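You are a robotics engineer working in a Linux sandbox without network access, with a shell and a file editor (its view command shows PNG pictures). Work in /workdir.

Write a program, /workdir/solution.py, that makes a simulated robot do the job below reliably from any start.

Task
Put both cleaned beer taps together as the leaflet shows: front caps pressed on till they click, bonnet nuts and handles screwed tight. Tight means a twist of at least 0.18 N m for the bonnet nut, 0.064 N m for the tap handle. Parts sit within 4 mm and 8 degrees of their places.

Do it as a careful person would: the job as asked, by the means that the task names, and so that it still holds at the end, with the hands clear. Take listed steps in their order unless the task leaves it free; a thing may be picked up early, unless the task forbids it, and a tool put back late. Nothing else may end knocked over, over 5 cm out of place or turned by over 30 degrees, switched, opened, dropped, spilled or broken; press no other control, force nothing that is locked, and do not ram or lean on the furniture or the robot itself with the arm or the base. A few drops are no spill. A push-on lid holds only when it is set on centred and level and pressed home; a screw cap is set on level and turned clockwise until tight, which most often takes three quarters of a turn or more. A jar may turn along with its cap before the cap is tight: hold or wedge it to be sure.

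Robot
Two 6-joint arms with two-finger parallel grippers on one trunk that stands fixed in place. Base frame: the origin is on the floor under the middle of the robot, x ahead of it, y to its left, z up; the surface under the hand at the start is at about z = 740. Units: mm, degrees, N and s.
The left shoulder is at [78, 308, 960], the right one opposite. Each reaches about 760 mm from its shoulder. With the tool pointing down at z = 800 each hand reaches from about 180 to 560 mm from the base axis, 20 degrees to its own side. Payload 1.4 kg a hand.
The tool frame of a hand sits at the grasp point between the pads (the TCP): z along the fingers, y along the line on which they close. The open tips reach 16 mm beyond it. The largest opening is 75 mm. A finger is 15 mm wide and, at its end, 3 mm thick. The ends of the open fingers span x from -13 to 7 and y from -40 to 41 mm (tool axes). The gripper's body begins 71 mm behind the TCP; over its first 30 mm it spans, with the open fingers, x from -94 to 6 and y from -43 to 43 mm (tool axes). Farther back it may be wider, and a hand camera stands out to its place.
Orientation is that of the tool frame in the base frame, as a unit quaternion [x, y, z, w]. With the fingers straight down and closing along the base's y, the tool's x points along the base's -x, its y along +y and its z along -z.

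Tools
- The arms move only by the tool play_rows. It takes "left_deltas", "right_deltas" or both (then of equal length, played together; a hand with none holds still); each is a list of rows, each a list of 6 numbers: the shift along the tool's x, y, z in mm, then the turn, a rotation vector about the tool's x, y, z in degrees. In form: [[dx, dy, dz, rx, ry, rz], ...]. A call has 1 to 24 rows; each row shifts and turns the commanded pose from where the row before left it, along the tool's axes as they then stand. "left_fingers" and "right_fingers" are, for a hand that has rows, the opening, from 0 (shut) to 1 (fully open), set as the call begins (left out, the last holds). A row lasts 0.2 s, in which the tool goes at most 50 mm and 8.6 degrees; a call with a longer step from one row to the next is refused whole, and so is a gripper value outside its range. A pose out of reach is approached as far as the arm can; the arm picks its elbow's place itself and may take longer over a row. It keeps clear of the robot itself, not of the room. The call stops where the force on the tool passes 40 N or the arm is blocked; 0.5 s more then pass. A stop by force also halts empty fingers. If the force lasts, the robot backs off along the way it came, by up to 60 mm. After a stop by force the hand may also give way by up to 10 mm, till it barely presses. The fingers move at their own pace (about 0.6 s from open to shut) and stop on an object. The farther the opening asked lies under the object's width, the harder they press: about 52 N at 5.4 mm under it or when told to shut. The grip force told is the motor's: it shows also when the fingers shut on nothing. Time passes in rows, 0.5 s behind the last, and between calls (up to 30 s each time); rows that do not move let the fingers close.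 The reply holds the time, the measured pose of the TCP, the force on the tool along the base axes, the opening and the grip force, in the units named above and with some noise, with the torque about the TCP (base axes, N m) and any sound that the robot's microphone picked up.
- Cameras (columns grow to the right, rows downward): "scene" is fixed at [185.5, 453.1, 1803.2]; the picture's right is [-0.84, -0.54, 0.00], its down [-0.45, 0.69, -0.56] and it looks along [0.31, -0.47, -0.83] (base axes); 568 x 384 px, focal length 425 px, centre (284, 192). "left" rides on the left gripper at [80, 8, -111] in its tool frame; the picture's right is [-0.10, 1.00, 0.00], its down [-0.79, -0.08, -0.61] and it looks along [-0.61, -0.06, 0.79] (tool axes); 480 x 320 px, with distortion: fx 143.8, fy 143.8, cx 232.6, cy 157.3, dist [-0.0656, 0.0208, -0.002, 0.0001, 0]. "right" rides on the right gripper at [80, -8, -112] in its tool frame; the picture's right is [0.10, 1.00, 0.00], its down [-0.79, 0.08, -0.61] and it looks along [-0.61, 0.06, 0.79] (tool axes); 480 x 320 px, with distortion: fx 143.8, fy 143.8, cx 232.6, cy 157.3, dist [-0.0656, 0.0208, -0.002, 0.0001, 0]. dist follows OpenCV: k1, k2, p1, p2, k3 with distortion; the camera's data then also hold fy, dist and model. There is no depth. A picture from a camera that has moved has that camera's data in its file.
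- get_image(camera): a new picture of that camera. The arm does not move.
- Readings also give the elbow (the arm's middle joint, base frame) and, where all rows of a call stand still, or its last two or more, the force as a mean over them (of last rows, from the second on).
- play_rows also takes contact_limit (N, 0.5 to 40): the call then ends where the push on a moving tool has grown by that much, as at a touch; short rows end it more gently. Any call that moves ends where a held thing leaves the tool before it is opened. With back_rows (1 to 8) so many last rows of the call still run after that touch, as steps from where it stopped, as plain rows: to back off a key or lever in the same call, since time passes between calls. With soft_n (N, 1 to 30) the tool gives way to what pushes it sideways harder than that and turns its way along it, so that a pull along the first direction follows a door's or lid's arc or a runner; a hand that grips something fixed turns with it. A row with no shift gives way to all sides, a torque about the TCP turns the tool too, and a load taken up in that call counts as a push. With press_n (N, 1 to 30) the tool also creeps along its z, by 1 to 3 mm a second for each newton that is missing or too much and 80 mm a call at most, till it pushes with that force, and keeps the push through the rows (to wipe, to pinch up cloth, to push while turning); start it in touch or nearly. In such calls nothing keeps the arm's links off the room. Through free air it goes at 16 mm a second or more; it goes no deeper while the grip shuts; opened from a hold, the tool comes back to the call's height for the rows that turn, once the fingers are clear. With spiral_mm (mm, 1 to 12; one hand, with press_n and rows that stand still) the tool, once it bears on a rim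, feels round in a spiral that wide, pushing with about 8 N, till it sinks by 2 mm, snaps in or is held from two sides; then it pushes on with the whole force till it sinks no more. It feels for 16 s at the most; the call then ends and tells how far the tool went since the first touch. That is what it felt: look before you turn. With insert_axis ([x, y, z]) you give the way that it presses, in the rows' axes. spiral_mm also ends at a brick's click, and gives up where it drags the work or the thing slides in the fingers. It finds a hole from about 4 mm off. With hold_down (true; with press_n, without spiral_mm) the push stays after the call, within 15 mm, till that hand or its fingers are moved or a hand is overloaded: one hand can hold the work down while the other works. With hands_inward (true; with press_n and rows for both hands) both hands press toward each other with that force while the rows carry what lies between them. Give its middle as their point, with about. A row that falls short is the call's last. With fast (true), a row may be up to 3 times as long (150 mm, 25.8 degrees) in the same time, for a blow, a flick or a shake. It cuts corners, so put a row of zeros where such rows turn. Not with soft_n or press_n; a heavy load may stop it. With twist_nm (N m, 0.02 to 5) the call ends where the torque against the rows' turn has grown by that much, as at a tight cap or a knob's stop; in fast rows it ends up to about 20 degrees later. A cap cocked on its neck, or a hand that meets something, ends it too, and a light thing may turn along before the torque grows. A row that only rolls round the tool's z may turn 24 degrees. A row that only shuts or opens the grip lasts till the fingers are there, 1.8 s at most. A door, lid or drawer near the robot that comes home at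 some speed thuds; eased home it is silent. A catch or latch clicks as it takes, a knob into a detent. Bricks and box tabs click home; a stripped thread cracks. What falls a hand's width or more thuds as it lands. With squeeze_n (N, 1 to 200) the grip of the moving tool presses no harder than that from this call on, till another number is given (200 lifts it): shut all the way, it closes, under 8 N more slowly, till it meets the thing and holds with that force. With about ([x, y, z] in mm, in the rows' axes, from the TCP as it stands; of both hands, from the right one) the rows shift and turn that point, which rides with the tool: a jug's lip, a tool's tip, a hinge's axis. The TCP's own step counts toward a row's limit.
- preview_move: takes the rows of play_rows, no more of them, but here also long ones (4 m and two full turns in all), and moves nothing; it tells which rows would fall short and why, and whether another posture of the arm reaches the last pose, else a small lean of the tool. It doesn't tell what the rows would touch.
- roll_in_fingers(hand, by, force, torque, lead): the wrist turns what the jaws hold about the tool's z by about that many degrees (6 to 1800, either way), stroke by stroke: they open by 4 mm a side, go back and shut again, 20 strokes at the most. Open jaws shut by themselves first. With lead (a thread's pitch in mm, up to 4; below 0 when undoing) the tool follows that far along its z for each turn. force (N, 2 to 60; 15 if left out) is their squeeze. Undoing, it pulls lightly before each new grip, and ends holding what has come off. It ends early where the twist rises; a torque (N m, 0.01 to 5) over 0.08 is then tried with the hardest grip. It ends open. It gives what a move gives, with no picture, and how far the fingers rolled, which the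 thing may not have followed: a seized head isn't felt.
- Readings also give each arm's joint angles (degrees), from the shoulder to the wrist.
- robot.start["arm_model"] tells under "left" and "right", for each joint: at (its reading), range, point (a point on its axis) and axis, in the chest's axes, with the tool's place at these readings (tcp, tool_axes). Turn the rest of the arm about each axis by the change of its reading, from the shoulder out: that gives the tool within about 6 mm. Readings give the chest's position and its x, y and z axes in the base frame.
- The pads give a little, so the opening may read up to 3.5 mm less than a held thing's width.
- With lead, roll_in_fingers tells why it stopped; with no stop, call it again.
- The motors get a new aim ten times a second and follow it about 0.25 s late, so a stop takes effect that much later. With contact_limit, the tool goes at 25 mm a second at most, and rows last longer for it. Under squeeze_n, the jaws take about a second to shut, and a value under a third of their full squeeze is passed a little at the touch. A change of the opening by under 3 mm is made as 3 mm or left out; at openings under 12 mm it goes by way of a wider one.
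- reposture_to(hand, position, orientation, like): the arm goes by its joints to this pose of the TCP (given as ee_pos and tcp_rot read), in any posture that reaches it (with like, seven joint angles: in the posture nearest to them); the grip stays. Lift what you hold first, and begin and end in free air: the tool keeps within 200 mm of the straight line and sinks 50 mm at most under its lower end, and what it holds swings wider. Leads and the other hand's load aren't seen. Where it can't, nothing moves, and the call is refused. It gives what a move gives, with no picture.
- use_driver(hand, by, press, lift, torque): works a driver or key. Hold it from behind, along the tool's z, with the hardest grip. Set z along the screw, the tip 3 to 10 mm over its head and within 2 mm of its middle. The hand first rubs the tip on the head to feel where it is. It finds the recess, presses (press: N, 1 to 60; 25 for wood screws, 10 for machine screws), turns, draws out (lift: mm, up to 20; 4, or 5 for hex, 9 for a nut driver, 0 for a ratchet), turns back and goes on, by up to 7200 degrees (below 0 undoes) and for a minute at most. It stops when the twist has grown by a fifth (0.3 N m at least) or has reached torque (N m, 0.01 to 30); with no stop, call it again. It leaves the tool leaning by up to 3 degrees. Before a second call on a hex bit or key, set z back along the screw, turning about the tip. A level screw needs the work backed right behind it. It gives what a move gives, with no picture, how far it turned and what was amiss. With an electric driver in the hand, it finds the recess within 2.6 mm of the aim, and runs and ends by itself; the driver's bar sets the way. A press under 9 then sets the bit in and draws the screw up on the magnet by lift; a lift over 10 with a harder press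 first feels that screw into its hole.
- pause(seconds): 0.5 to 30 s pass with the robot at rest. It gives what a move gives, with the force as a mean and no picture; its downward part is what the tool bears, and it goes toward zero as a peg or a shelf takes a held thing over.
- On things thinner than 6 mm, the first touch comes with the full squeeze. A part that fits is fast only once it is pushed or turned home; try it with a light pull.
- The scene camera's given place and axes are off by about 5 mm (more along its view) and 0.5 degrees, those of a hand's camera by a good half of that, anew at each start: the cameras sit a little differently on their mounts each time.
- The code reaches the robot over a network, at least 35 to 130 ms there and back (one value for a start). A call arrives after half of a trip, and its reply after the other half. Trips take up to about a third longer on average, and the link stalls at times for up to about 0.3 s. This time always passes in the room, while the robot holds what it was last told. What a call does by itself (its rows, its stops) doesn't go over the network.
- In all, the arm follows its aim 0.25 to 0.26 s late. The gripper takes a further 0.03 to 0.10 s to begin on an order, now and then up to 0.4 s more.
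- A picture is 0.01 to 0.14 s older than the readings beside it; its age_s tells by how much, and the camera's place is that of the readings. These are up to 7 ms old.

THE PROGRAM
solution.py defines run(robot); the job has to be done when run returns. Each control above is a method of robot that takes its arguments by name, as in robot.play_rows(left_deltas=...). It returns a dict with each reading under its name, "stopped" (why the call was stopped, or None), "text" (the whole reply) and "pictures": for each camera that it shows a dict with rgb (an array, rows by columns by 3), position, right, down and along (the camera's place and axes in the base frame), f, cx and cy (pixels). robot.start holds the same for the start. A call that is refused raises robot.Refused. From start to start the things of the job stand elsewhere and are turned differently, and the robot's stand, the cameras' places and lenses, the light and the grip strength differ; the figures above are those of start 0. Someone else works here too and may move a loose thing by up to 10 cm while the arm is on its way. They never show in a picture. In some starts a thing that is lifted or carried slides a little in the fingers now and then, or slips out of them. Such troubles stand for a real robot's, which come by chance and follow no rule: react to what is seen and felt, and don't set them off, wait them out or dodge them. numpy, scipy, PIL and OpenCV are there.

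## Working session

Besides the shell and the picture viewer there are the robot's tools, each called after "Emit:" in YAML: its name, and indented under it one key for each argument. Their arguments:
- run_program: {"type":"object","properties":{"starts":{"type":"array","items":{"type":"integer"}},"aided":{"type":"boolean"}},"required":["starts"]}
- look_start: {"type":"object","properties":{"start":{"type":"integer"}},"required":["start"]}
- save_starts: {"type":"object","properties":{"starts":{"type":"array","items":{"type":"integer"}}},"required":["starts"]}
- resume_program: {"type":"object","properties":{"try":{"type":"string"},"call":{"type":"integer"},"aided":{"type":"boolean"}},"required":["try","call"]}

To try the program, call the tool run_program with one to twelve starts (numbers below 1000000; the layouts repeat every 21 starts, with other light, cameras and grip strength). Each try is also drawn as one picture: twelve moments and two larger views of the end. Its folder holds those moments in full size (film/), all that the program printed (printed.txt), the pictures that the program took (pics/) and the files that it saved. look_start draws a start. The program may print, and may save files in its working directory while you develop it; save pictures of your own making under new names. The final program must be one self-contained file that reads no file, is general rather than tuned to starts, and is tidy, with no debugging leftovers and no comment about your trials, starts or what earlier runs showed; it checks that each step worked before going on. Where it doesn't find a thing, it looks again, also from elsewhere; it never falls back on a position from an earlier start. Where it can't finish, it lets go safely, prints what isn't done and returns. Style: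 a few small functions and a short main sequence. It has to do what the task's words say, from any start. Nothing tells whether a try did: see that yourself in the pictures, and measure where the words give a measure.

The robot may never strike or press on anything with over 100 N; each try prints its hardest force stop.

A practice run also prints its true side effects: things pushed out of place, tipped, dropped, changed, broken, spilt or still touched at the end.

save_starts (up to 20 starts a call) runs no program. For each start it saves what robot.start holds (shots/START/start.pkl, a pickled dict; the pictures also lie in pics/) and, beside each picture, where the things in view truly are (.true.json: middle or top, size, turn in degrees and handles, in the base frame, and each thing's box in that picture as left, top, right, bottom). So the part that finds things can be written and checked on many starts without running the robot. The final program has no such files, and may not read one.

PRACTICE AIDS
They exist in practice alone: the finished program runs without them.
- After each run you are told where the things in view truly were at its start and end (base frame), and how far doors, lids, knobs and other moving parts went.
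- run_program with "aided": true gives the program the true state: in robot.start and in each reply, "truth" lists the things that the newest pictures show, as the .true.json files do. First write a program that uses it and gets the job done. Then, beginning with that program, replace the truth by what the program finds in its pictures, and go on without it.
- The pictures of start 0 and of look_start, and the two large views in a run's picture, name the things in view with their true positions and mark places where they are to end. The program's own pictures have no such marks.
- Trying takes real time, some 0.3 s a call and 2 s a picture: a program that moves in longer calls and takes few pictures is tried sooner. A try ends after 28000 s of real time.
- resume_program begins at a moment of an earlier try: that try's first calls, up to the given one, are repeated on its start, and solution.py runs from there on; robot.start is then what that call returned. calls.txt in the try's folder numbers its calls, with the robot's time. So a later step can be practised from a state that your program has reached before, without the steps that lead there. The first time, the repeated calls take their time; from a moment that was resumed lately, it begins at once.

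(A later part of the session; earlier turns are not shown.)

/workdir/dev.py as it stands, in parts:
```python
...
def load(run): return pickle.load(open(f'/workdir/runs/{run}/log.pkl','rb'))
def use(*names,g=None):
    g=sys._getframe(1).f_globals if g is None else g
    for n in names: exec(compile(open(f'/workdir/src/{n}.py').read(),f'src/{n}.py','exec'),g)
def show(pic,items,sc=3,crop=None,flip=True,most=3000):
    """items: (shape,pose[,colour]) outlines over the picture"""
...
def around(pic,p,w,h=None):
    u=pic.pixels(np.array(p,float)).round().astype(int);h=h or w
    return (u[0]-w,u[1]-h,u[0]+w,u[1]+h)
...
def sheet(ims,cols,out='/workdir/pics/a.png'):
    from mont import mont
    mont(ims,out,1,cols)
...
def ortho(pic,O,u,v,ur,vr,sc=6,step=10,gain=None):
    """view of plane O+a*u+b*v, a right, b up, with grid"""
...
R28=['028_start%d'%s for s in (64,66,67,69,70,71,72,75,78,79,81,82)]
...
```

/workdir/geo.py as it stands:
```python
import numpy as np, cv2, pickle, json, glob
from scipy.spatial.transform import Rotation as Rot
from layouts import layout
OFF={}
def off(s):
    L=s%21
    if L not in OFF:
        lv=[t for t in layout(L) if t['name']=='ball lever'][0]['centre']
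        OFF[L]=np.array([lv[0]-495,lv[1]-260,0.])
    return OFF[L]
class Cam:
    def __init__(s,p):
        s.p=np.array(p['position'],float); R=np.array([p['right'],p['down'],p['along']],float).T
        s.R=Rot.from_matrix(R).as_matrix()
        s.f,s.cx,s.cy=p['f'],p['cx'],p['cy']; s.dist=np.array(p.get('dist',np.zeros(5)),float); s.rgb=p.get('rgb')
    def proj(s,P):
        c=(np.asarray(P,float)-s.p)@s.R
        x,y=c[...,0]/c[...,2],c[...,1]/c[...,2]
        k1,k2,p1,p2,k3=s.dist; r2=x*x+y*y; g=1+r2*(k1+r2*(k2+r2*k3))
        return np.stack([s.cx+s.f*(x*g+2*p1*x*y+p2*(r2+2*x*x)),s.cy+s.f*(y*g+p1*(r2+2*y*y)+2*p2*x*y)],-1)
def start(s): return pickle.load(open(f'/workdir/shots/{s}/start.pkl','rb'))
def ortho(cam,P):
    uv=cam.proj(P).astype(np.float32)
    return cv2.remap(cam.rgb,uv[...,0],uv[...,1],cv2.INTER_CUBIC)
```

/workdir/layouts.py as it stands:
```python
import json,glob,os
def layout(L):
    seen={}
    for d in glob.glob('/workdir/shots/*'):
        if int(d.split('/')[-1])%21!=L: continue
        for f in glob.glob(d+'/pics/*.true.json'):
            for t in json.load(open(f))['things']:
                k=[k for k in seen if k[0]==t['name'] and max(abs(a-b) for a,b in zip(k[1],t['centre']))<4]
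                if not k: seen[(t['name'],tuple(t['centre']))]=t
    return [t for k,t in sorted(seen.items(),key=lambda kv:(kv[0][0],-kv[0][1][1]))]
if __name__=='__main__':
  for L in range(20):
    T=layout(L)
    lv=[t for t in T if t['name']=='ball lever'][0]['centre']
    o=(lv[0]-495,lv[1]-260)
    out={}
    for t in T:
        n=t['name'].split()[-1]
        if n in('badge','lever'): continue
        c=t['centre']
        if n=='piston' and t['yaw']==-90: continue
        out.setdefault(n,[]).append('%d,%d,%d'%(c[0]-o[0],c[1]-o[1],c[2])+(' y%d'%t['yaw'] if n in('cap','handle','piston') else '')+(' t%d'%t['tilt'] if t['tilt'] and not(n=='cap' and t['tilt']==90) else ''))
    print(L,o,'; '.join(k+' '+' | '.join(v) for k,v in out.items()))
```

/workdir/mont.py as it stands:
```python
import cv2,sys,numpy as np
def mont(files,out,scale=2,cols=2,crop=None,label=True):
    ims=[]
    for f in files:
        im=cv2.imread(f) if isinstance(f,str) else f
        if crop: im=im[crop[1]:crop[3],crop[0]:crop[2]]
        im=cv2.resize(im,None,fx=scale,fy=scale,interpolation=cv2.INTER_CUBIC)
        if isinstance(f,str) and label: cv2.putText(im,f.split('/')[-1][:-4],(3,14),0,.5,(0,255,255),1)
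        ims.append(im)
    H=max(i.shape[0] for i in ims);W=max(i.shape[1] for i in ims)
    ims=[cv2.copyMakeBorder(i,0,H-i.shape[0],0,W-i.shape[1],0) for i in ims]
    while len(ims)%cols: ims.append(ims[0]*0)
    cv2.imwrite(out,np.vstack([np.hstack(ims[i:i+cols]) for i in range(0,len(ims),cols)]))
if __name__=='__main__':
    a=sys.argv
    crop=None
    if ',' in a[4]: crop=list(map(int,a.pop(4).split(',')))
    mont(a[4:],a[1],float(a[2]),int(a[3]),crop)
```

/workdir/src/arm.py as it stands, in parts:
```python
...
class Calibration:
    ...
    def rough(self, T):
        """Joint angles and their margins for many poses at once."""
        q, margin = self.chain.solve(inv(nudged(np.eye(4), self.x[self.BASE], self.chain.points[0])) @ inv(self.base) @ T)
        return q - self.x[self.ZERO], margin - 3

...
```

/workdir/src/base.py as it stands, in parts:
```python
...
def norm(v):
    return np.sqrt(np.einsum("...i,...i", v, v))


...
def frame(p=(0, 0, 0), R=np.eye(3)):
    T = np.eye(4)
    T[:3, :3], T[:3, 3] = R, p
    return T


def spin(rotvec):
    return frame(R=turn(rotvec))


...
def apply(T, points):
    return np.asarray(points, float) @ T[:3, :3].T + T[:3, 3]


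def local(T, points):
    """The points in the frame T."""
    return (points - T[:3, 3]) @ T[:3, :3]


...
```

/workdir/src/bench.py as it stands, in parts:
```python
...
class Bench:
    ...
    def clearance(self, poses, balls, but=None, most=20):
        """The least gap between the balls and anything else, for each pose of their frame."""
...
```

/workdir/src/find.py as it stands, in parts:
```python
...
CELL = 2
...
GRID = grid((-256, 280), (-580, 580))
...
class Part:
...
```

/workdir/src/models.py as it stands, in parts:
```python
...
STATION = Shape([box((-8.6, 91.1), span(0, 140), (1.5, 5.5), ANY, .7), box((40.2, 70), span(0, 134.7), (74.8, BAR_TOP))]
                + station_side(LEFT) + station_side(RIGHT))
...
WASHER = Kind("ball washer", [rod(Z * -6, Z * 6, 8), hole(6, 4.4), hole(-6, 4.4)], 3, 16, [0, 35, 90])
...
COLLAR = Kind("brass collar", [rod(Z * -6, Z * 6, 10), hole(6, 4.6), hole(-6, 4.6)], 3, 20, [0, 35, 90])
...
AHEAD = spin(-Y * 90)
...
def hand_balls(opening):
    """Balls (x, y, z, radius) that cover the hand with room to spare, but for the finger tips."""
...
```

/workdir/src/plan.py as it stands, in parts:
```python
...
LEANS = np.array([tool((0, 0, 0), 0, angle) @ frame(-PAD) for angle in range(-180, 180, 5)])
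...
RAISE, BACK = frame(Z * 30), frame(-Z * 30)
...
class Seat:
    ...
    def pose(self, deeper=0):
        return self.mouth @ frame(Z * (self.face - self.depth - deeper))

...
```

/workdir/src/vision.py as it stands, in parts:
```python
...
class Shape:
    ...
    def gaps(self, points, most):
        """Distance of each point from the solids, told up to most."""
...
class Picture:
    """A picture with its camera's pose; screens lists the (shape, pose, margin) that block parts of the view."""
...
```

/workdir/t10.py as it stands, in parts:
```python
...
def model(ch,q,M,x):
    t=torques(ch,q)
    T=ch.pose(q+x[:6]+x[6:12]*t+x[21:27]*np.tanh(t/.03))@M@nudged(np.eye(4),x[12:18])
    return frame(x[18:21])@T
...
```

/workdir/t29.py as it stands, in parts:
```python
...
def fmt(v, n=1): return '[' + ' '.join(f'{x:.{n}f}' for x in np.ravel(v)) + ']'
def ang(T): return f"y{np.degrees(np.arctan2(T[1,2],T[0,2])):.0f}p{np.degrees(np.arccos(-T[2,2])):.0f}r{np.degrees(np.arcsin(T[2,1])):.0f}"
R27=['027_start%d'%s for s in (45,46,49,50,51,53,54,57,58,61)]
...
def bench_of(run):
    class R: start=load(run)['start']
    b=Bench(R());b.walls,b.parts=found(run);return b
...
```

View /workdir/runs/029_start84/film/10_4095s.png

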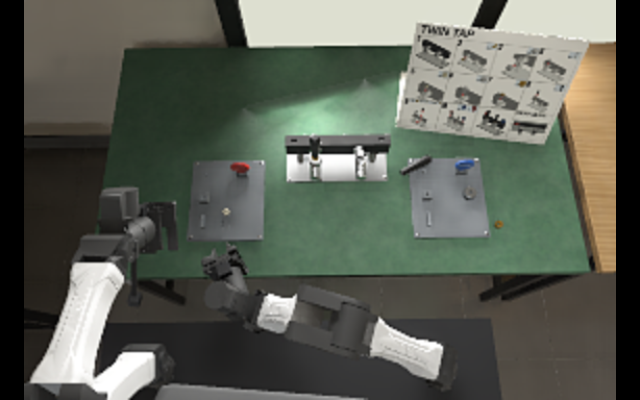

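```bash
cd /workdir; python3 - <<'E'
import pickle,glob,numpy as np,cv2
from mont import mont
import geo
for s in range(20):
    d=pickle.load(open(f'shots/{s}/start.pkl','rb'))
    print(s,geo.off(s)[:2],np.round(d['left_ee_pos']),np.round(d['right_ee_pos']),round(d['left_joint angles'][0]),round(d['right_joint angles'][0]),np.round(d['chest position']))
ims=[cv2.imread(f'shots/{s}/pics/000_scene.png') for s in (0,3,4,8,9,17)]
mont(ims,'pics/a.png',1,3)
E
```

```text
0 [0. 0.] [ 289.  426. 1009.] [ 285. -171. 1012.] -25 25 [ -0.  -0. 960.]
1 [-50. 150.] [ 303.  135. 1014.] [ 275. -447. 1010.] 30 -29 [ -0.   0. 960.]
2 [-50.  50.] [ 296.  150. 1013.] [ 260. -462. 1010.] 28 -33 [ -0.  -0. 960.]
3 [-50. 100.] [ 303.  140. 1013.] [ 250. -105. 1012.] 29 40 [  0.   0. 960.]
4 [-50. 150.] [ 255.   94. 1012.] [ 270. -453. 1010.] 40 -31 [ -0.  -0. 960.]
5 [-50.  50.] [ 284.  435. 1010.] [ 240. -487. 1009.] -27 -40 [ -0.  -0. 960.]
6 [  0. 100.] [ 290.  162. 1014.] [ 266. -458. 1010.] 27 -32 [  0.   0. 960.]
7 [0. 0.] [ 288.  416. 1008.] [ 291. -163. 1012.] -23 26 [  0.   0. 960.]
8 [-50. 100.] [ 250.  482. 1009.] [ 261.  -71. 1013.] -38 43 [ -0.   0. 960.]
9 [-50.   0.] [ 290.  414. 1011.] [ 297. -260. 1012.] -22 8 [  0.   0. 960.]
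10 [  0. 100.] [ 271.  452. 1010.] [ 256. -472. 1010.] -31 -36 [ -0.  -0. 960.]
11 [-50.  50.] [ 279.  437. 1010.] [ 281. -178. 1012.] -27 24 [ -0.  -0. 960.]
12 [-50.  50.] [ 268.  454. 1009.] [ 289. -164. 1012.] -31 26 [  0.  -0. 960.]
13 [-50. 100.] [ 262.   80. 1013.] [ 253. -468. 1006.] 42 -35 [ -0.   0. 960.]
14 [-50.  50.] [ 251.  107. 1012.] [ 261. -462. 1008.] 40 -33 [  0.  -0. 960.]
15 [  0. 100.] [ 304.  137. 1014.] [ 260. -465. 1008.] 29 -34 [  0.   0. 960.]
16 [-50.  50.] [ 284.  436. 1009.] [ 302. -138. 1013.] -27 29 [  0.  -0. 960.]
17 [  0. -50.] [ 306.  297. 1010.] [ 202. -521. 1010.] 0 -50 [  0.   0. 960.]
18 [-50. 150.] [ 283.  174. 1012.] [ 280. -434. 1008.] 25 -27 [ -0.  -0. 960.]
19 [-50. 100.] [ 259.   86. 1014.] [ 258.  -86. 1012.] 41 42 [ -0.   0. 960.]
```

View /workdir/pics/a.png

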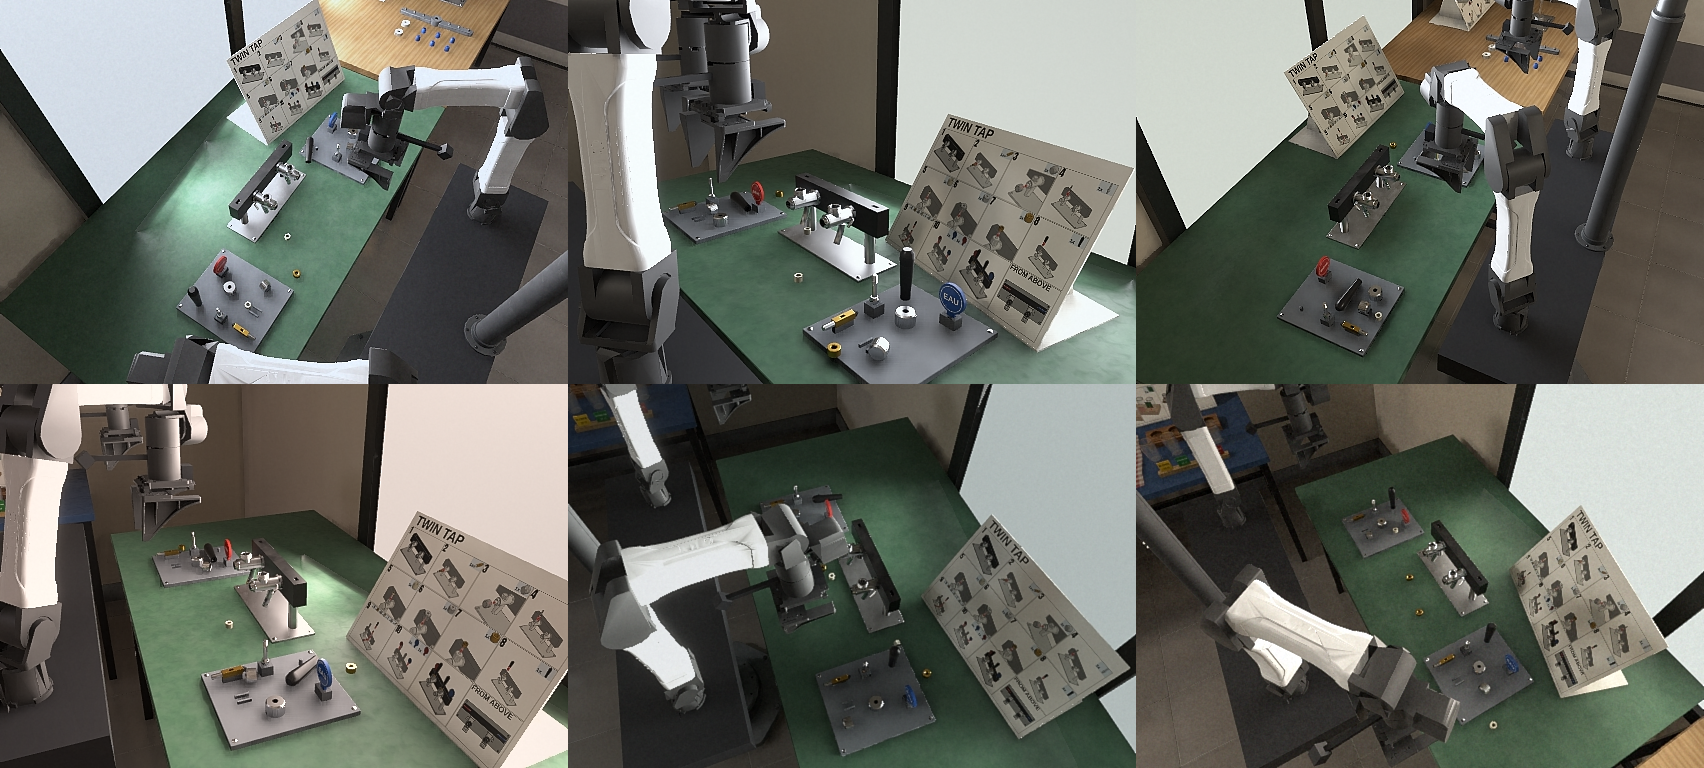

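```bash
cd /workdir; cat > t58.py <<'E'
from t29 import *
runs={int(r.split('start')[1])%21:r for r in R27+R28}
def study(L,kind,pose,fitted=False):
    b=bench_of(runs[L]);b.parts=[p for p in b.parts if norm(p.place-pose[:3,3])>8];part=Part(kind,pose);b.parts.append(part)
    print('L',L,pose[:3,3])
    for arm in b.arms.values():
      for flip in (0,180)[:1+(abs(pose[2,2])<.5)]:
        P=pose@spin(X*flip)@frame(Z*kind.grip)@np.array([spin(Z*a) for a in range(0,360,5)])[:,None]@LEANS;P=P[P[...,2,2]<-.2]
        q,m=arm.model.rough(P);P,q,m=P[m>-1],q[m>-1],m[m>-1]
        for play in (14,8):
            g=b.clearance(P,hand_balls(round(kind.width+play)),part,8)
            gb=np.minimum(g,b.clearance(P@BACK,hand_balls(round(kind.width+play)),part,8));gu=np.minimum(g,b.clearance(RAISE@P,hand_balls(round(kind.width+play)),part,8))
            i=np.argsort(-np.minimum(gb,m))[:3] if len(P) else []
            print(' ',arm.name,flip,play,len(P),'final',(g>0).sum(),'back',(gb>0).sum(),'up',(gu>0).sum(),[f"{ang(P[k])} x{P[k][2,0]:.1f} g{g[k]:.1f} b{gb[k]:.1f} m{m[k]:.0f}" for k in i])
study(3,WASHER,frame((34,86,11.5)))
study(4,COLLAR,frame((139,28,6)))
study(4,WASHER,frame((66,-171,6)))
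study(8,WASHER,frame((151,125,6)))
for L,c in ((9,(47,-192,8)),(19,(-27,11,8))):
    p=min(bench_of(runs[L]).parts,key=lambda p:norm(p.place-c));print(p.kind.name,p.place,p.pose[:3,2],p.support)
    study(L,WASHER,p.pose)
E
export OMP_NUM_THREADS=1 OPENBLAS_NUM_THREADS=1; time python3 t58.py; python3 - <<'E'
from layouts import layout
for L in (9,19,15,1,4,18): print(L,[(t['name'],t['centre'],t['yaw'],t['tilt'],t['size']) for t in layout(L) if t['tilt'] and ('washer' in t['name'] or 'collar' in t['name']) or ('cap' in t['name'] and L in (4,18,19))])
E
```

```text
L 3 [34.  86.  11.5]
  left 0 14 557 final 0 back 0 up 0 ['y40p45r0 x0.7 g-9.6 b-9.6 m13', 'y45p45r0 x0.7 g-9.6 b-9.6 m13', 'y35p45r0 x0.7 g-9.6 b-9.6 m6']
  left 0 8 557 final 0 back 0 up 0 ['y40p45r0 x0.7 g-9.6 b-9.6 m13', 'y45p45r0 x0.7 g-9.6 b-9.6 m13', 'y35p45r0 x0.7 g-9.6 b-9.6 m6']
  right 0 14 203 final 0 back 0 up 0 ['y-20p45r0 x0.7 g-9.6 b-9.6 m0', 'y-20p55r0 x-0.8 g-20.4 b-20.4 m2', 'y-20p60r0 x-0.9 g-21.9 b-21.9 m6']
  right 0 8 203 final 0 back 0 up 0 ['y-20p45r0 x0.7 g-9.6 b-9.6 m0', 'y-20p55r0 x-0.8 g-18.1 b-18.1 m2', 'y-15p55r0 x-0.8 g-20.6 b-20.6 m9']
L 4 [139.  28.   6.]
  left 0 14 185 final 0 back 0 up 0 ['y-70p50r0 x-0.8 g-12.7 b-13.0 m4', 'y-75p55r0 x-0.8 g-14.3 b-14.3 m3', 'y-65p45r0 x-0.7 g-10.1 b-15.8 m4']
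  left 0 8 185 final 0 back 0 up 0 ['y-70p50r0 x-0.8 g-12.7 b-13.0 m4', 'y-75p55r0 x-0.8 g-14.3 b-14.3 m3', 'y-65p45r0 x-0.7 g-10.1 b-15.8 m4']
  right 0 14 66 final 0 back 0 up 0 ['y50p55r0 x-0.8 g-28.4 b-31.8 m-0', 'y45p55r0 x-0.8 g-28.3 b-32.2 m2', 'y40p55r0 x-0.8 g-28.3 b-34.8 m4']
  right 0 8 66 final 0 back 0 up 0 ['y50p55r0 x-0.8 g-28.4 b-31.8 m-0', 'y45p55r0 x-0.8 g-28.3 b-32.2 m2', 'y40p55r0 x-0.8 g-28.3 b-34.8 m4']
L 4 [  66. -171.    6.]
  left 0 14 119 final 0 back 0 up 0 ['y0p55r0 x-0.8 g-17.7 b-17.7 m1', 'y-5p55r0 x-0.8 g-19.9 b-19.9 m6', 'y-15p55r0 x-0.8 g-21.4 b-21.4 m12']
  left 0 8 119 final 0 back 0 up 0 ['y0p55r0 x-0.8 g-17.7 b-17.7 m1', 'y-5p55r0 x-0.8 g-19.9 b-19.9 m6', 'y-15p55r0 x-0.8 g-21.4 b-21.4 m12']
  right 0 14 478 final 10 back 10 up 10 ['y85p25r0 x0.4 g1.1 b1.1 m11', 'y80p25r0 x0.4 g1.1 b1.1 m6', 'y90p25r0 x0.4 g1.1 b1.1 m6']
  right 0 8 478 final 10 back 10 up 10 ['y85p25r0 x0.4 g1.1 b1.1 m11', 'y80p25r0 x0.4 g1.1 b1.1 m6', 'y90p25r0 x0.4 g1.1 b1.1 m6']
L 8 [151. 125.   6.]
  left 0 14 196 final 11 back 5 up 11 ['y-65p45r0 x-0.7 g0.2 b0.2 m3', 'y-60p45r0 x-0.7 g0.2 b0.2 m7', 'y-55p40r0 x-0.6 g0.2 b0.2 m5']
  left 0 8 196 final 11 back 5 up 11 ['y-65p45r0 x-0.7 g0.2 b0.2 m3', 'y-60p45r0 x-0.7 g0.2 b0.2 m7', 'y-55p40r0 x-0.6 g0.2 b0.2 m5']
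  right 0 14 27 final 0 back 0 up 0 ['y25p65r0 x-0.9 g-41.6 b-41.6 m2', 'y30p65r0 x-0.9 g-40.4 b-44.4 m4', 'y20p65r0 x-0.9 g-44.7 b-44.7 m0']
  right 0 8 27 final 0 back 0 up 0 ['y25p65r0 x-0.9 g-41.6 b-41.6 m2', 'y30p65r0 x-0.9 g-40.4 b-44.4 m4', 'y20p65r0 x-0.9 g-44.7 b-44.7 m0']
ball washer [  46.91 -193.52    6.26] [ 0.46 -0.03  0.89] 0.47792585310884655
L 9 [  46.91 -193.52    6.26]
9 [('ball washer', [552.0, -292.0, 748.0], -179.0, 90, [16.0, 16.0, 12.0]), ('brass collar', [589.0, -390.0, 746.0], 140.0, 180, [20.0, 20.0, 12.0])]
19 [('ball washer', [477.0, 12.0, 748.0], -90.0, 90, [16.0, 16.0, 12.0]), ('front cap', [393.0, 249.0, 763.0], -91.0, 90, [27.0, 27.0, 20.0]), ('front cap', [393.0, -299.0, 768.0], -83.0, 91, [27.0, 27.0, 20.0])]
15 [('brass collar', [618.0, -391.0, 751.0], 127.0, 41, [20.0, 20.0, 12.0])]
1 [('brass collar', [488.0, -78.0, 749.0], -104.0, 24, [20.0, 20.0, 12.0])]
4 [('front cap', [382.0, 350.0, 768.0], -90.0, 90, [27.0, 27.0, 20.0]), ('front cap', [353.0, -282.0, 760.0], 11.0, 180, [27.0, 27.0, 20.0])]
18 [('front cap', [358.0, 380.0, 760.0], -164.0, 180, [27.0, 27.0, 20.0]), ('front cap', [376.0, -283.0, 763.0], -75.0, 90, [27.0, 27.0, 20.0])]Traceback (most recent call last):
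  File "/workdir/t58.py", line 21, in <module>
    study(L,WASHER,p.pose)
    ~~~~~^^^^^^^^^^^^^^^^^
  File "/workdir/t58.py", line 11, in study
    g=b.clearance(P,hand_balls(round(kind.width+play)),part,8)
  File "src/bench.py", line 29, in clearance
    return (gaps.reshape(len(poses), -1) - balls[:, 3]).min(1).clip(None, most)
            ~~~~~~~~~~~~^^^^^^^^^^^^^^^^
ValueError: cannot reshape array of size 0 into shape (0,newaxis)

real	0m3.117s
user	0m2.786s
sys	0m0.285s
```

```bash
cd /workdir; cat > t58.py <<'E'
from t29 import *
runs={int(r.split('start')[1])%21:r for r in R27+R28}
def why(b,P,balls,part):
    pts=apply(P,balls[:,:3]);i,j=np.int32((pts-GRID[0,0])[:,:2]/CELL).clip(0,np.subtract(b.walls.shape,1)).T
    G={'table':pts[:,2],'station':STATION.gaps(pts,80),'wall':b.walls[i,j]}
    for p in b.parts:
        if p is not part: G[p.kind.name+fmt(p.place,0)]=p.kind.shape.gaps(local(p.pose,pts),80)
    o=sorted((((g-balls[:,3]).min(),k,(g-balls[:,3]).argmin()) for k,g in G.items()))[:3]
    return ' '.join(f'{k}{g:.0f}{fmt(balls[n],0)}@{fmt(pts[n],0)}' for g,k,n in o if g<1)
def study(L,kind,pose,fitted=False):
    b=bench_of(runs[L]);b.parts=[p for p in b.parts if norm(p.place-pose[:3,3])>8];part=Part(kind,pose);b.parts.append(part)
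    print('L',L,pose[:3,3]);b.walls[:]=np.maximum(b.walls,(GRID[...,1]>-60)*200)
    for arm in b.arms.values():
      for flip in (0,180)[:1+(abs(pose[2,2])<.5)]:
        P=pose@spin(X*flip)@frame(Z*kind.grip)@np.array([spin(Z*a) for a in range(0,360,5)])[:,None]@LEANS;P=P[P[...,2,2]<-.2]
        q,m=arm.model.rough(P);P,q,m=P[m>-1],q[m>-1],m[m>-1]
        if not len(P): continue
        B=hand_balls(round(kind.width+10));g=b.clearance(P,B,part,8)
        print(' ',arm.name,flip,len(P),'final',(g>0).sum())
        for k in np.argsort(-np.minimum(g,m))[:5]: print(f"     {ang(P[k])} x{P[k][2,0]:.1f} g{g[k]:.1f} m{m[k]:.0f} q{fmt(q[k],0)}",why(b,P[k],B,part))
study(3,WASHER,frame((34,86,11.5)))
study(4,COLLAR,frame((139,28,6)))
study(9,WASHER,frame((47,-192,8))@spin(Z*-89)@AHEAD)
study(19,WASHER,frame((-27,11,8))@AHEAD)
E
export OMP_NUM_THREADS=1 OPENBLAS_NUM_THREADS=1; time python3 t58.py
```

```text
L 3 [34.  86.  11.5]
  left 0 557 final 0
     y-80p40r0 x0.6 g-6.8 m0 q[10 61 82 22 53 115] station-7[3 -16 -10 5]@[48 99 30] badge[12 260 48]-3[-44 0 -165 46]@[9 230 119] table-1[-75 25 -57 17]@[-8 181 16]
     y-85p40r0 x0.6 g-8.1 m7 q[9 64 74 30 51 108] station-8[1 -18 -22 8]@[50 107 38] badge[12 260 48]-4[-44 0 -165 46]@[21 232 119] table-1[-75 25 -57 17]@[0 184 16]
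     y-80p35r0 x0.6 g-8.7 m0 q[11 60 80 26 58 115] station-9[-6 -32 -81 22]@[56 148 84]
     y40p45r0 x0.7 g-9.6 m13 q[41 68 68 35 134 -102] table-10[-75 25 -57 17]@[-27 2 7] station-4[-6 -32 -81 22]@[-39 66 73]
     y35p45r0 x0.7 g-9.6 m6 q[41 65 77 25 133 -109] table-10[-75 25 -57 17]@[-34 8 7] station-6[-6 0 -81 22]@[-22 47 73]
  right 0 203 final 0
     y-20p45r0 x0.7 g-9.6 m0 q[52 85 33 44 132 -115] table-10[-75 25 -57 17]@[-69 97 7] station-1[-6 32 -81 22]@[-41 79 73]
     y-20p55r0 x-0.8 g-18.5 m2 q[48 80 35 37 139 55] station-19[-55 -25 -57 17]@[5 70 98] table-9[84 0 -116 27]@[-107 137 18]
     y-15p55r0 x-0.8 g-21.0 m9 q[48 74 49 24 137 48] station-21[-55 -25 -57 17]@[6 68 98] table-9[84 0 -116 27]@[-111 125 18]
     y-20p60r0 x-0.9 g-21.9 m6 q[49 77 43 28 144 53] table-22[84 0 -116 27]@[-107 137 5] station-18[-57 -32 -81 22]@[-23 73 110]
     y-15p60r0 x-0.9 g-21.9 m12 q[49 72 55 15 141 45] table-22[84 0 -116 27]@[-111 125 5] station-22[-57 -32 -81 22]@[-22 68 110]
L 4 [139.  28.   6.]
  left 0 185 final 0
     y0p35r0 x-0.6 g-7.0 m1 q[23 77 35 35 103 20] station-7[25 0 -141 14]@[33 28 118] table0[6 16 15 1]@[138 44 1]
     y-60p40r0 x-0.6 g-9.2 m0 q[16 79 32 37 64 -36] station-9[50 0 -132 14]@[75 139 86] table0[6 16 15 1]@[153 36 1]
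     y-65p45r0 x-0.7 g-10.1 m4 q[14 77 39 32 57 -41] station-10[-44 0 -165 46]@[100 111 164] table0[6 16 15 1]@[154 34 1]
     y-60p45r0 x-0.7 g-10.3 m8 q[15 73 47 25 60 -35] station-10[-44 0 -165 46]@[93 107 164] table0[6 16 15 1]@[153 35 1]
     y-5p35r0 x-0.6 g-12.1 m3 q[22 76 38 32 100 15] station-12[84 0 -116 27]@[-0 40 64] table0[6 16 15 1]@[140 44 1]
  right 0 66 final 0
     y45p55r0 x-0.8 g-28.3 m2 q[30 82 36 7 78 -9] station-28[-44 0 -165 46]@[56 -55 146] table-14[84 0 -116 27]@[33 -78 13]
     y40p55r0 x-0.8 g-28.3 m4 q[31 81 39 5 83 -5] station-28[-44 0 -165 46]@[50 -47 146] table-14[84 0 -116 27]@[24 -68 13]
     y50p55r0 x-0.8 g-28.4 m-0 q[30 85 32 11 73 -12] station-28[0 0 -150 14]@[56 -71 101] table-14[84 0 -116 27]@[43 -87 13]
     y35p55r0 x-0.8 g-31.1 m4 q[32 81 40 4 87 -2] station-31[-44 0 -115 38]@[77 -15 117] table-14[84 0 -116 27]@[16 -58 13]
     y30p55r0 x-0.8 g-34.6 m4 q[33 81 40 4 92 2] station-35[-44 0 -115 38]@[73 -10 117] table-14[84 0 -116 27]@[9 -47 13]
L 9 [  47. -192.    8.]
  right 0 717 final 0
     y1p35r-35 x-0.0 g-5.9 m33 q[10 44 112 -10 95 -82] table-6[6 14 15 1]@[39 -194 -5] station-6[-82 -32 -81 22]@[20 -106 100]
     y29p33r-30 x-0.2 g-6.1 m27 q[4 42 109 -2 76 -88] table-6[6 14 15 1]@[38 -192 -5] station-3[-75 -25 -57 17]@[26 -133 93] tap handle[12 -240 56]-0[-6 0 -81 22]@[3 -206 85]
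     y10p35r-35 x-0.1 g-6.3 m31 q[8 43 113 -11 89 -84] table-6[6 14 15 1]@[39 -194 -5] station-3[-55 -25 -57 17]@[26 -139 80]
     y20p31r-30 x-0.2 g-6.4 m29 q[6 43 109 -2 82 -86] station-6[-57 -32 -81 22]@[25 -148 109] table-6[6 14 15 1]@[38 -193 -5]
     y18p36r-35 x-0.1 g-6.6 m29 q[6 42 114 -12 83 -86] table-7[6 14 15 1]@[39 -193 -6] station-1[-55 -25 -57 17]@[24 -146 84]
  right 180 718 final 0
     y20p31r-30 x-0.2 g-5.9 m29 q[5 43 109 -2 82 -86] table-6[6 14 15 1]@[38 -199 -5] station-5[-75 -25 -57 17]@[29 -132 88]
     y1p35r-35 x-0.0 g-5.9 m32 q[9 44 112 -10 95 -83] table-6[6 14 15 1]@[39 -200 -5] station-6[-55 -25 -57 17]@[29 -139 76]
     y29p33r-30 x-0.2 g-6.1 m27 q[3 42 109 -2 76 -88] table-6[6 14 15 1]@[39 -198 -5] tap handle[12 -240 56]-6[-6 0 -81 22]@[3 -212 85] station-4[4 15 0 4]@[30 -201 7]
     y10p35r-35 x-0.1 g-6.3 m30 q[7 43 114 -11 89 -85] table-6[6 14 15 1]@[39 -200 -5] station-3[-55 -25 -57 17]@[26 -145 80]
     y18p36r-35 x-0.1 g-6.6 m28 q[5 42 114 -12 82 -87] table-7[6 14 15 1]@[40 -199 -6] station-3[4 15 0 4]@[30 -200 6]
L 19 [-27.  11.   8.]
  left 0 382 final 0
     y5p45r5 x-0.7 g-2.0 m35 q[42 47 101 -2 121 30] table-2[6 -14 15 1]@[-29 -2 -1] station-1[-55 25 -57 17]@[-37 28 96]
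     y4p50r5 x-0.8 g-2.3 m37 q[43 47 106 -11 125 29] table-2[84 0 -116 27]@[-179 10 25]
     y6p40r5 x-0.6 g-2.5 m32 q[41 48 96 6 118 32] station-3[-57 32 -81 22]@[-43 34 117] table-2[6 -14 15 1]@[-30 -2 -1]
     y8p51r10 x-0.8 g-4.4 m35 q[45 48 102 -7 128 27] station-4[-82 -32 -81 22]@[-46 -42 122] table-3[6 -14 15 1]@[-29 -1 -2]
     y7p35r5 x-0.6 g-6.3 m29 q[40 50 90 15 115 33] station-6[-57 32 -81 22]@[-34 34 117] table-2[6 -14 15 1]@[-31 -2 -1]
  left 180 374 final 0
     y4p50r5 x-0.8 g-2.3 m36 q[43 47 104 -11 124 28] table-2[84 0 -116 27]@[-173 10 25] station0[-55 25 -57 17]@[-39 28 95]
     y5p45r5 x-0.7 g-3.4 m34 q[42 48 99 -2 121 30] station-3[-57 32 -81 22]@[-47 34 115] table-2[6 -14 15 1]@[-23 -2 -1]
     y8p51r10 x-0.8 g-4.8 m34 q[44 49 101 -6 128 26] station-5[-82 -32 -81 22]@[-40 -42 122] table-3[6 -14 15 1]@[-23 -1 -2]
     y6p40r5 x-0.6 g-5.9 m31 q[41 49 94 7 118 31] station-6[-57 32 -81 22]@[-37 34 117] table-2[6 -14 15 1]@[-24 -2 -1]
     y7p35r5 x-0.6 g-7.3 m28 q[40 50 88 15 115 32] station-7[-82 32 -81 22]@[-8 32 132] table-2[6 -14 15 1]@[-25 -2 -1]
  right 0 377 final 0
     y5p45r5 x-0.7 g-2.0 m34 q[44 48 99 -6 116 36] table-2[6 -14 15 1]@[-29 -2 -1] station-1[-55 25 -57 17]@[-37 28 96]
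     y4p50r5 x-0.8 g-2.3 m36 q[45 48 103 -14 120 35] table-2[84 0 -116 27]@[-179 10 25]
     y6p40r5 x-0.6 g-2.5 m31 q[42 49 95 2 113 37] station-3[-57 32 -81 22]@[-43 34 117] table-2[6 -14 15 1]@[-30 -2 -1]
     y8p51r10 x-0.8 g-4.4 m38 q[44 47 107 -19 117 37] station-4[-82 -32 -81 22]@[-46 -42 122] table-3[6 -14 15 1]@[-29 -1 -2]
     y7p35r5 x-0.6 g-6.3 m29 q[41 50 89 10 109 37] station-6[-57 32 -81 22]@[-34 34 117] table-2[6 -14 15 1]@[-31 -2 -1]
  right 180 371 final 0
     y4p50r5 x-0.8 g-2.3 m35 q[44 49 102 -13 120 35] table-2[84 0 -116 27]@[-173 10 25] station0[-55 25 -57 17]@[-39 28 95]
     y5p45r5 x-0.7 g-3.4 m33 q[43 49 98 -5 116 36] station-3[-57 32 -81 22]@[-47 34 115] table-2[6 -14 15 1]@[-23 -2 -1]
     y8p51r10 x-0.8 g-4.8 m37 q[43 48 106 -19 116 37] station-5[-82 -32 -81 22]@[-40 -42 122] table-3[6 -14 15 1]@[-23 -1 -2]
     y6p40r5 x-0.6 g-5.9 m31 q[42 50 93 3 112 37] station-6[-57 32 -81 22]@[-37 34 117] table-2[6 -14 15 1]@[-24 -2 -1]
     y7p35r5 x-0.6 g-7.3 m28 q[41 51 88 11 109 37] station-7[-82 32 -81 22]@[-8 32 132] table-2[6 -14 15 1]@[-25 -2 -1]
real	0m2.229s
user	0m1.943s
sys	0m0.220s
```

```bash
cd /workdir; cat > t59.py <<'E'
from dev import *
use('base','vision','models','arm','move','find')
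ims=[]
for s,cam,hand in ((3,'scene','right'),(8,'scene','right'),(19,'left','right'),(19,'right','left'),(0,'scene','right'),(4,'scene','left')):
    d=pickle.load(open(f'shots/{s}/start.pkl','rb'));p=Picture(d['pictures'][cam])
    T=frame(d[hand+'_ee_pos'],Rotation.from_quat(d[hand+'_tcp_rot']).as_matrix())
    c=apply(T,(-10,0,-90));h=int(p.f*150/norm(c-p.eye))
    p.rgb=(p.rgb/255)**.6*255
    ims.append(cv2.resize(show(p,[],250/h,around(p,c,h),flip=cam!='scene'),(500,500)))
sheet(ims,3)
E
python3 t59.py
```

```text
(no output)
```

View /workdir/pics/a.png

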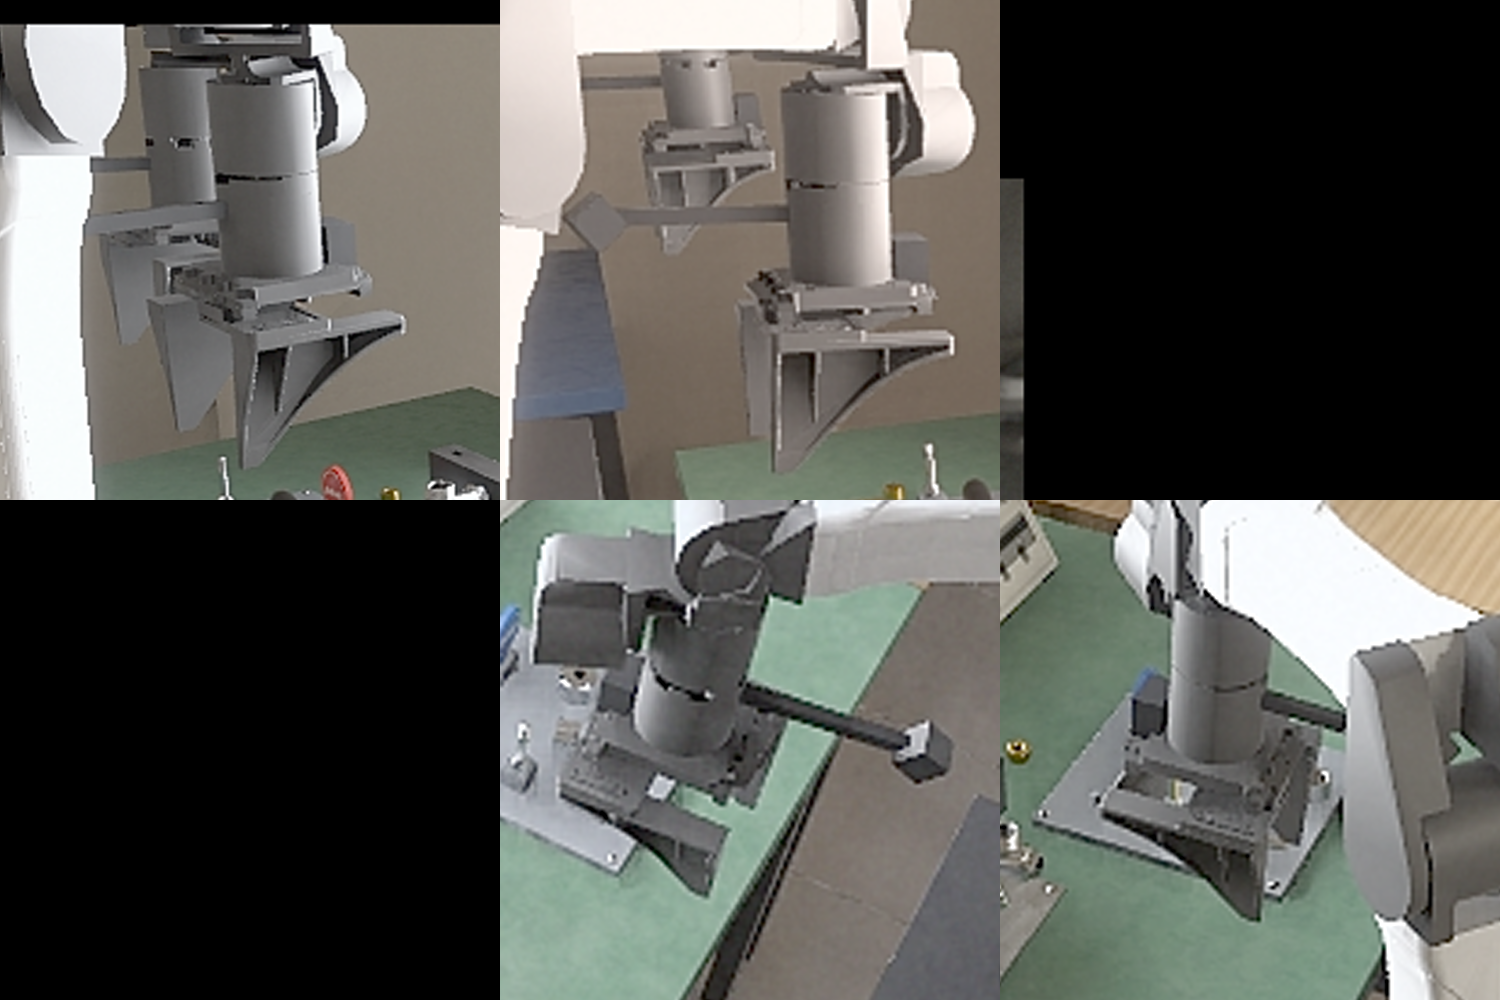

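```bash
cd /workdir; cat > t59.py <<'E'
from dev import *
use('base','vision','models','arm','move','find')
ims=[]
for s,cam,hand in ((8,'scene','right'),(29,'scene','right')):
    d=pickle.load(open(f'shots/{s}/start.pkl','rb'));p=Picture(d['pictures'][cam])
    T=frame(d[hand+'_ee_pos'],Rotation.from_quat(d[hand+'_tcp_rot']).as_matrix())
    print(local(T,p.eye))
    for y in (0,-42)[:1+(s==8)]:
        ims.append(ortho(p,apply(T,(0,y,0)),T[:3,0],-T[:3,2],(-140,110),(-30,230),3,20,.6))
sheet(ims[:2],2)
E
python3 t59.py
```

```text
[  91.01 -900.62 -318.61]
[ 244.58 -847.25 -300.46]
```

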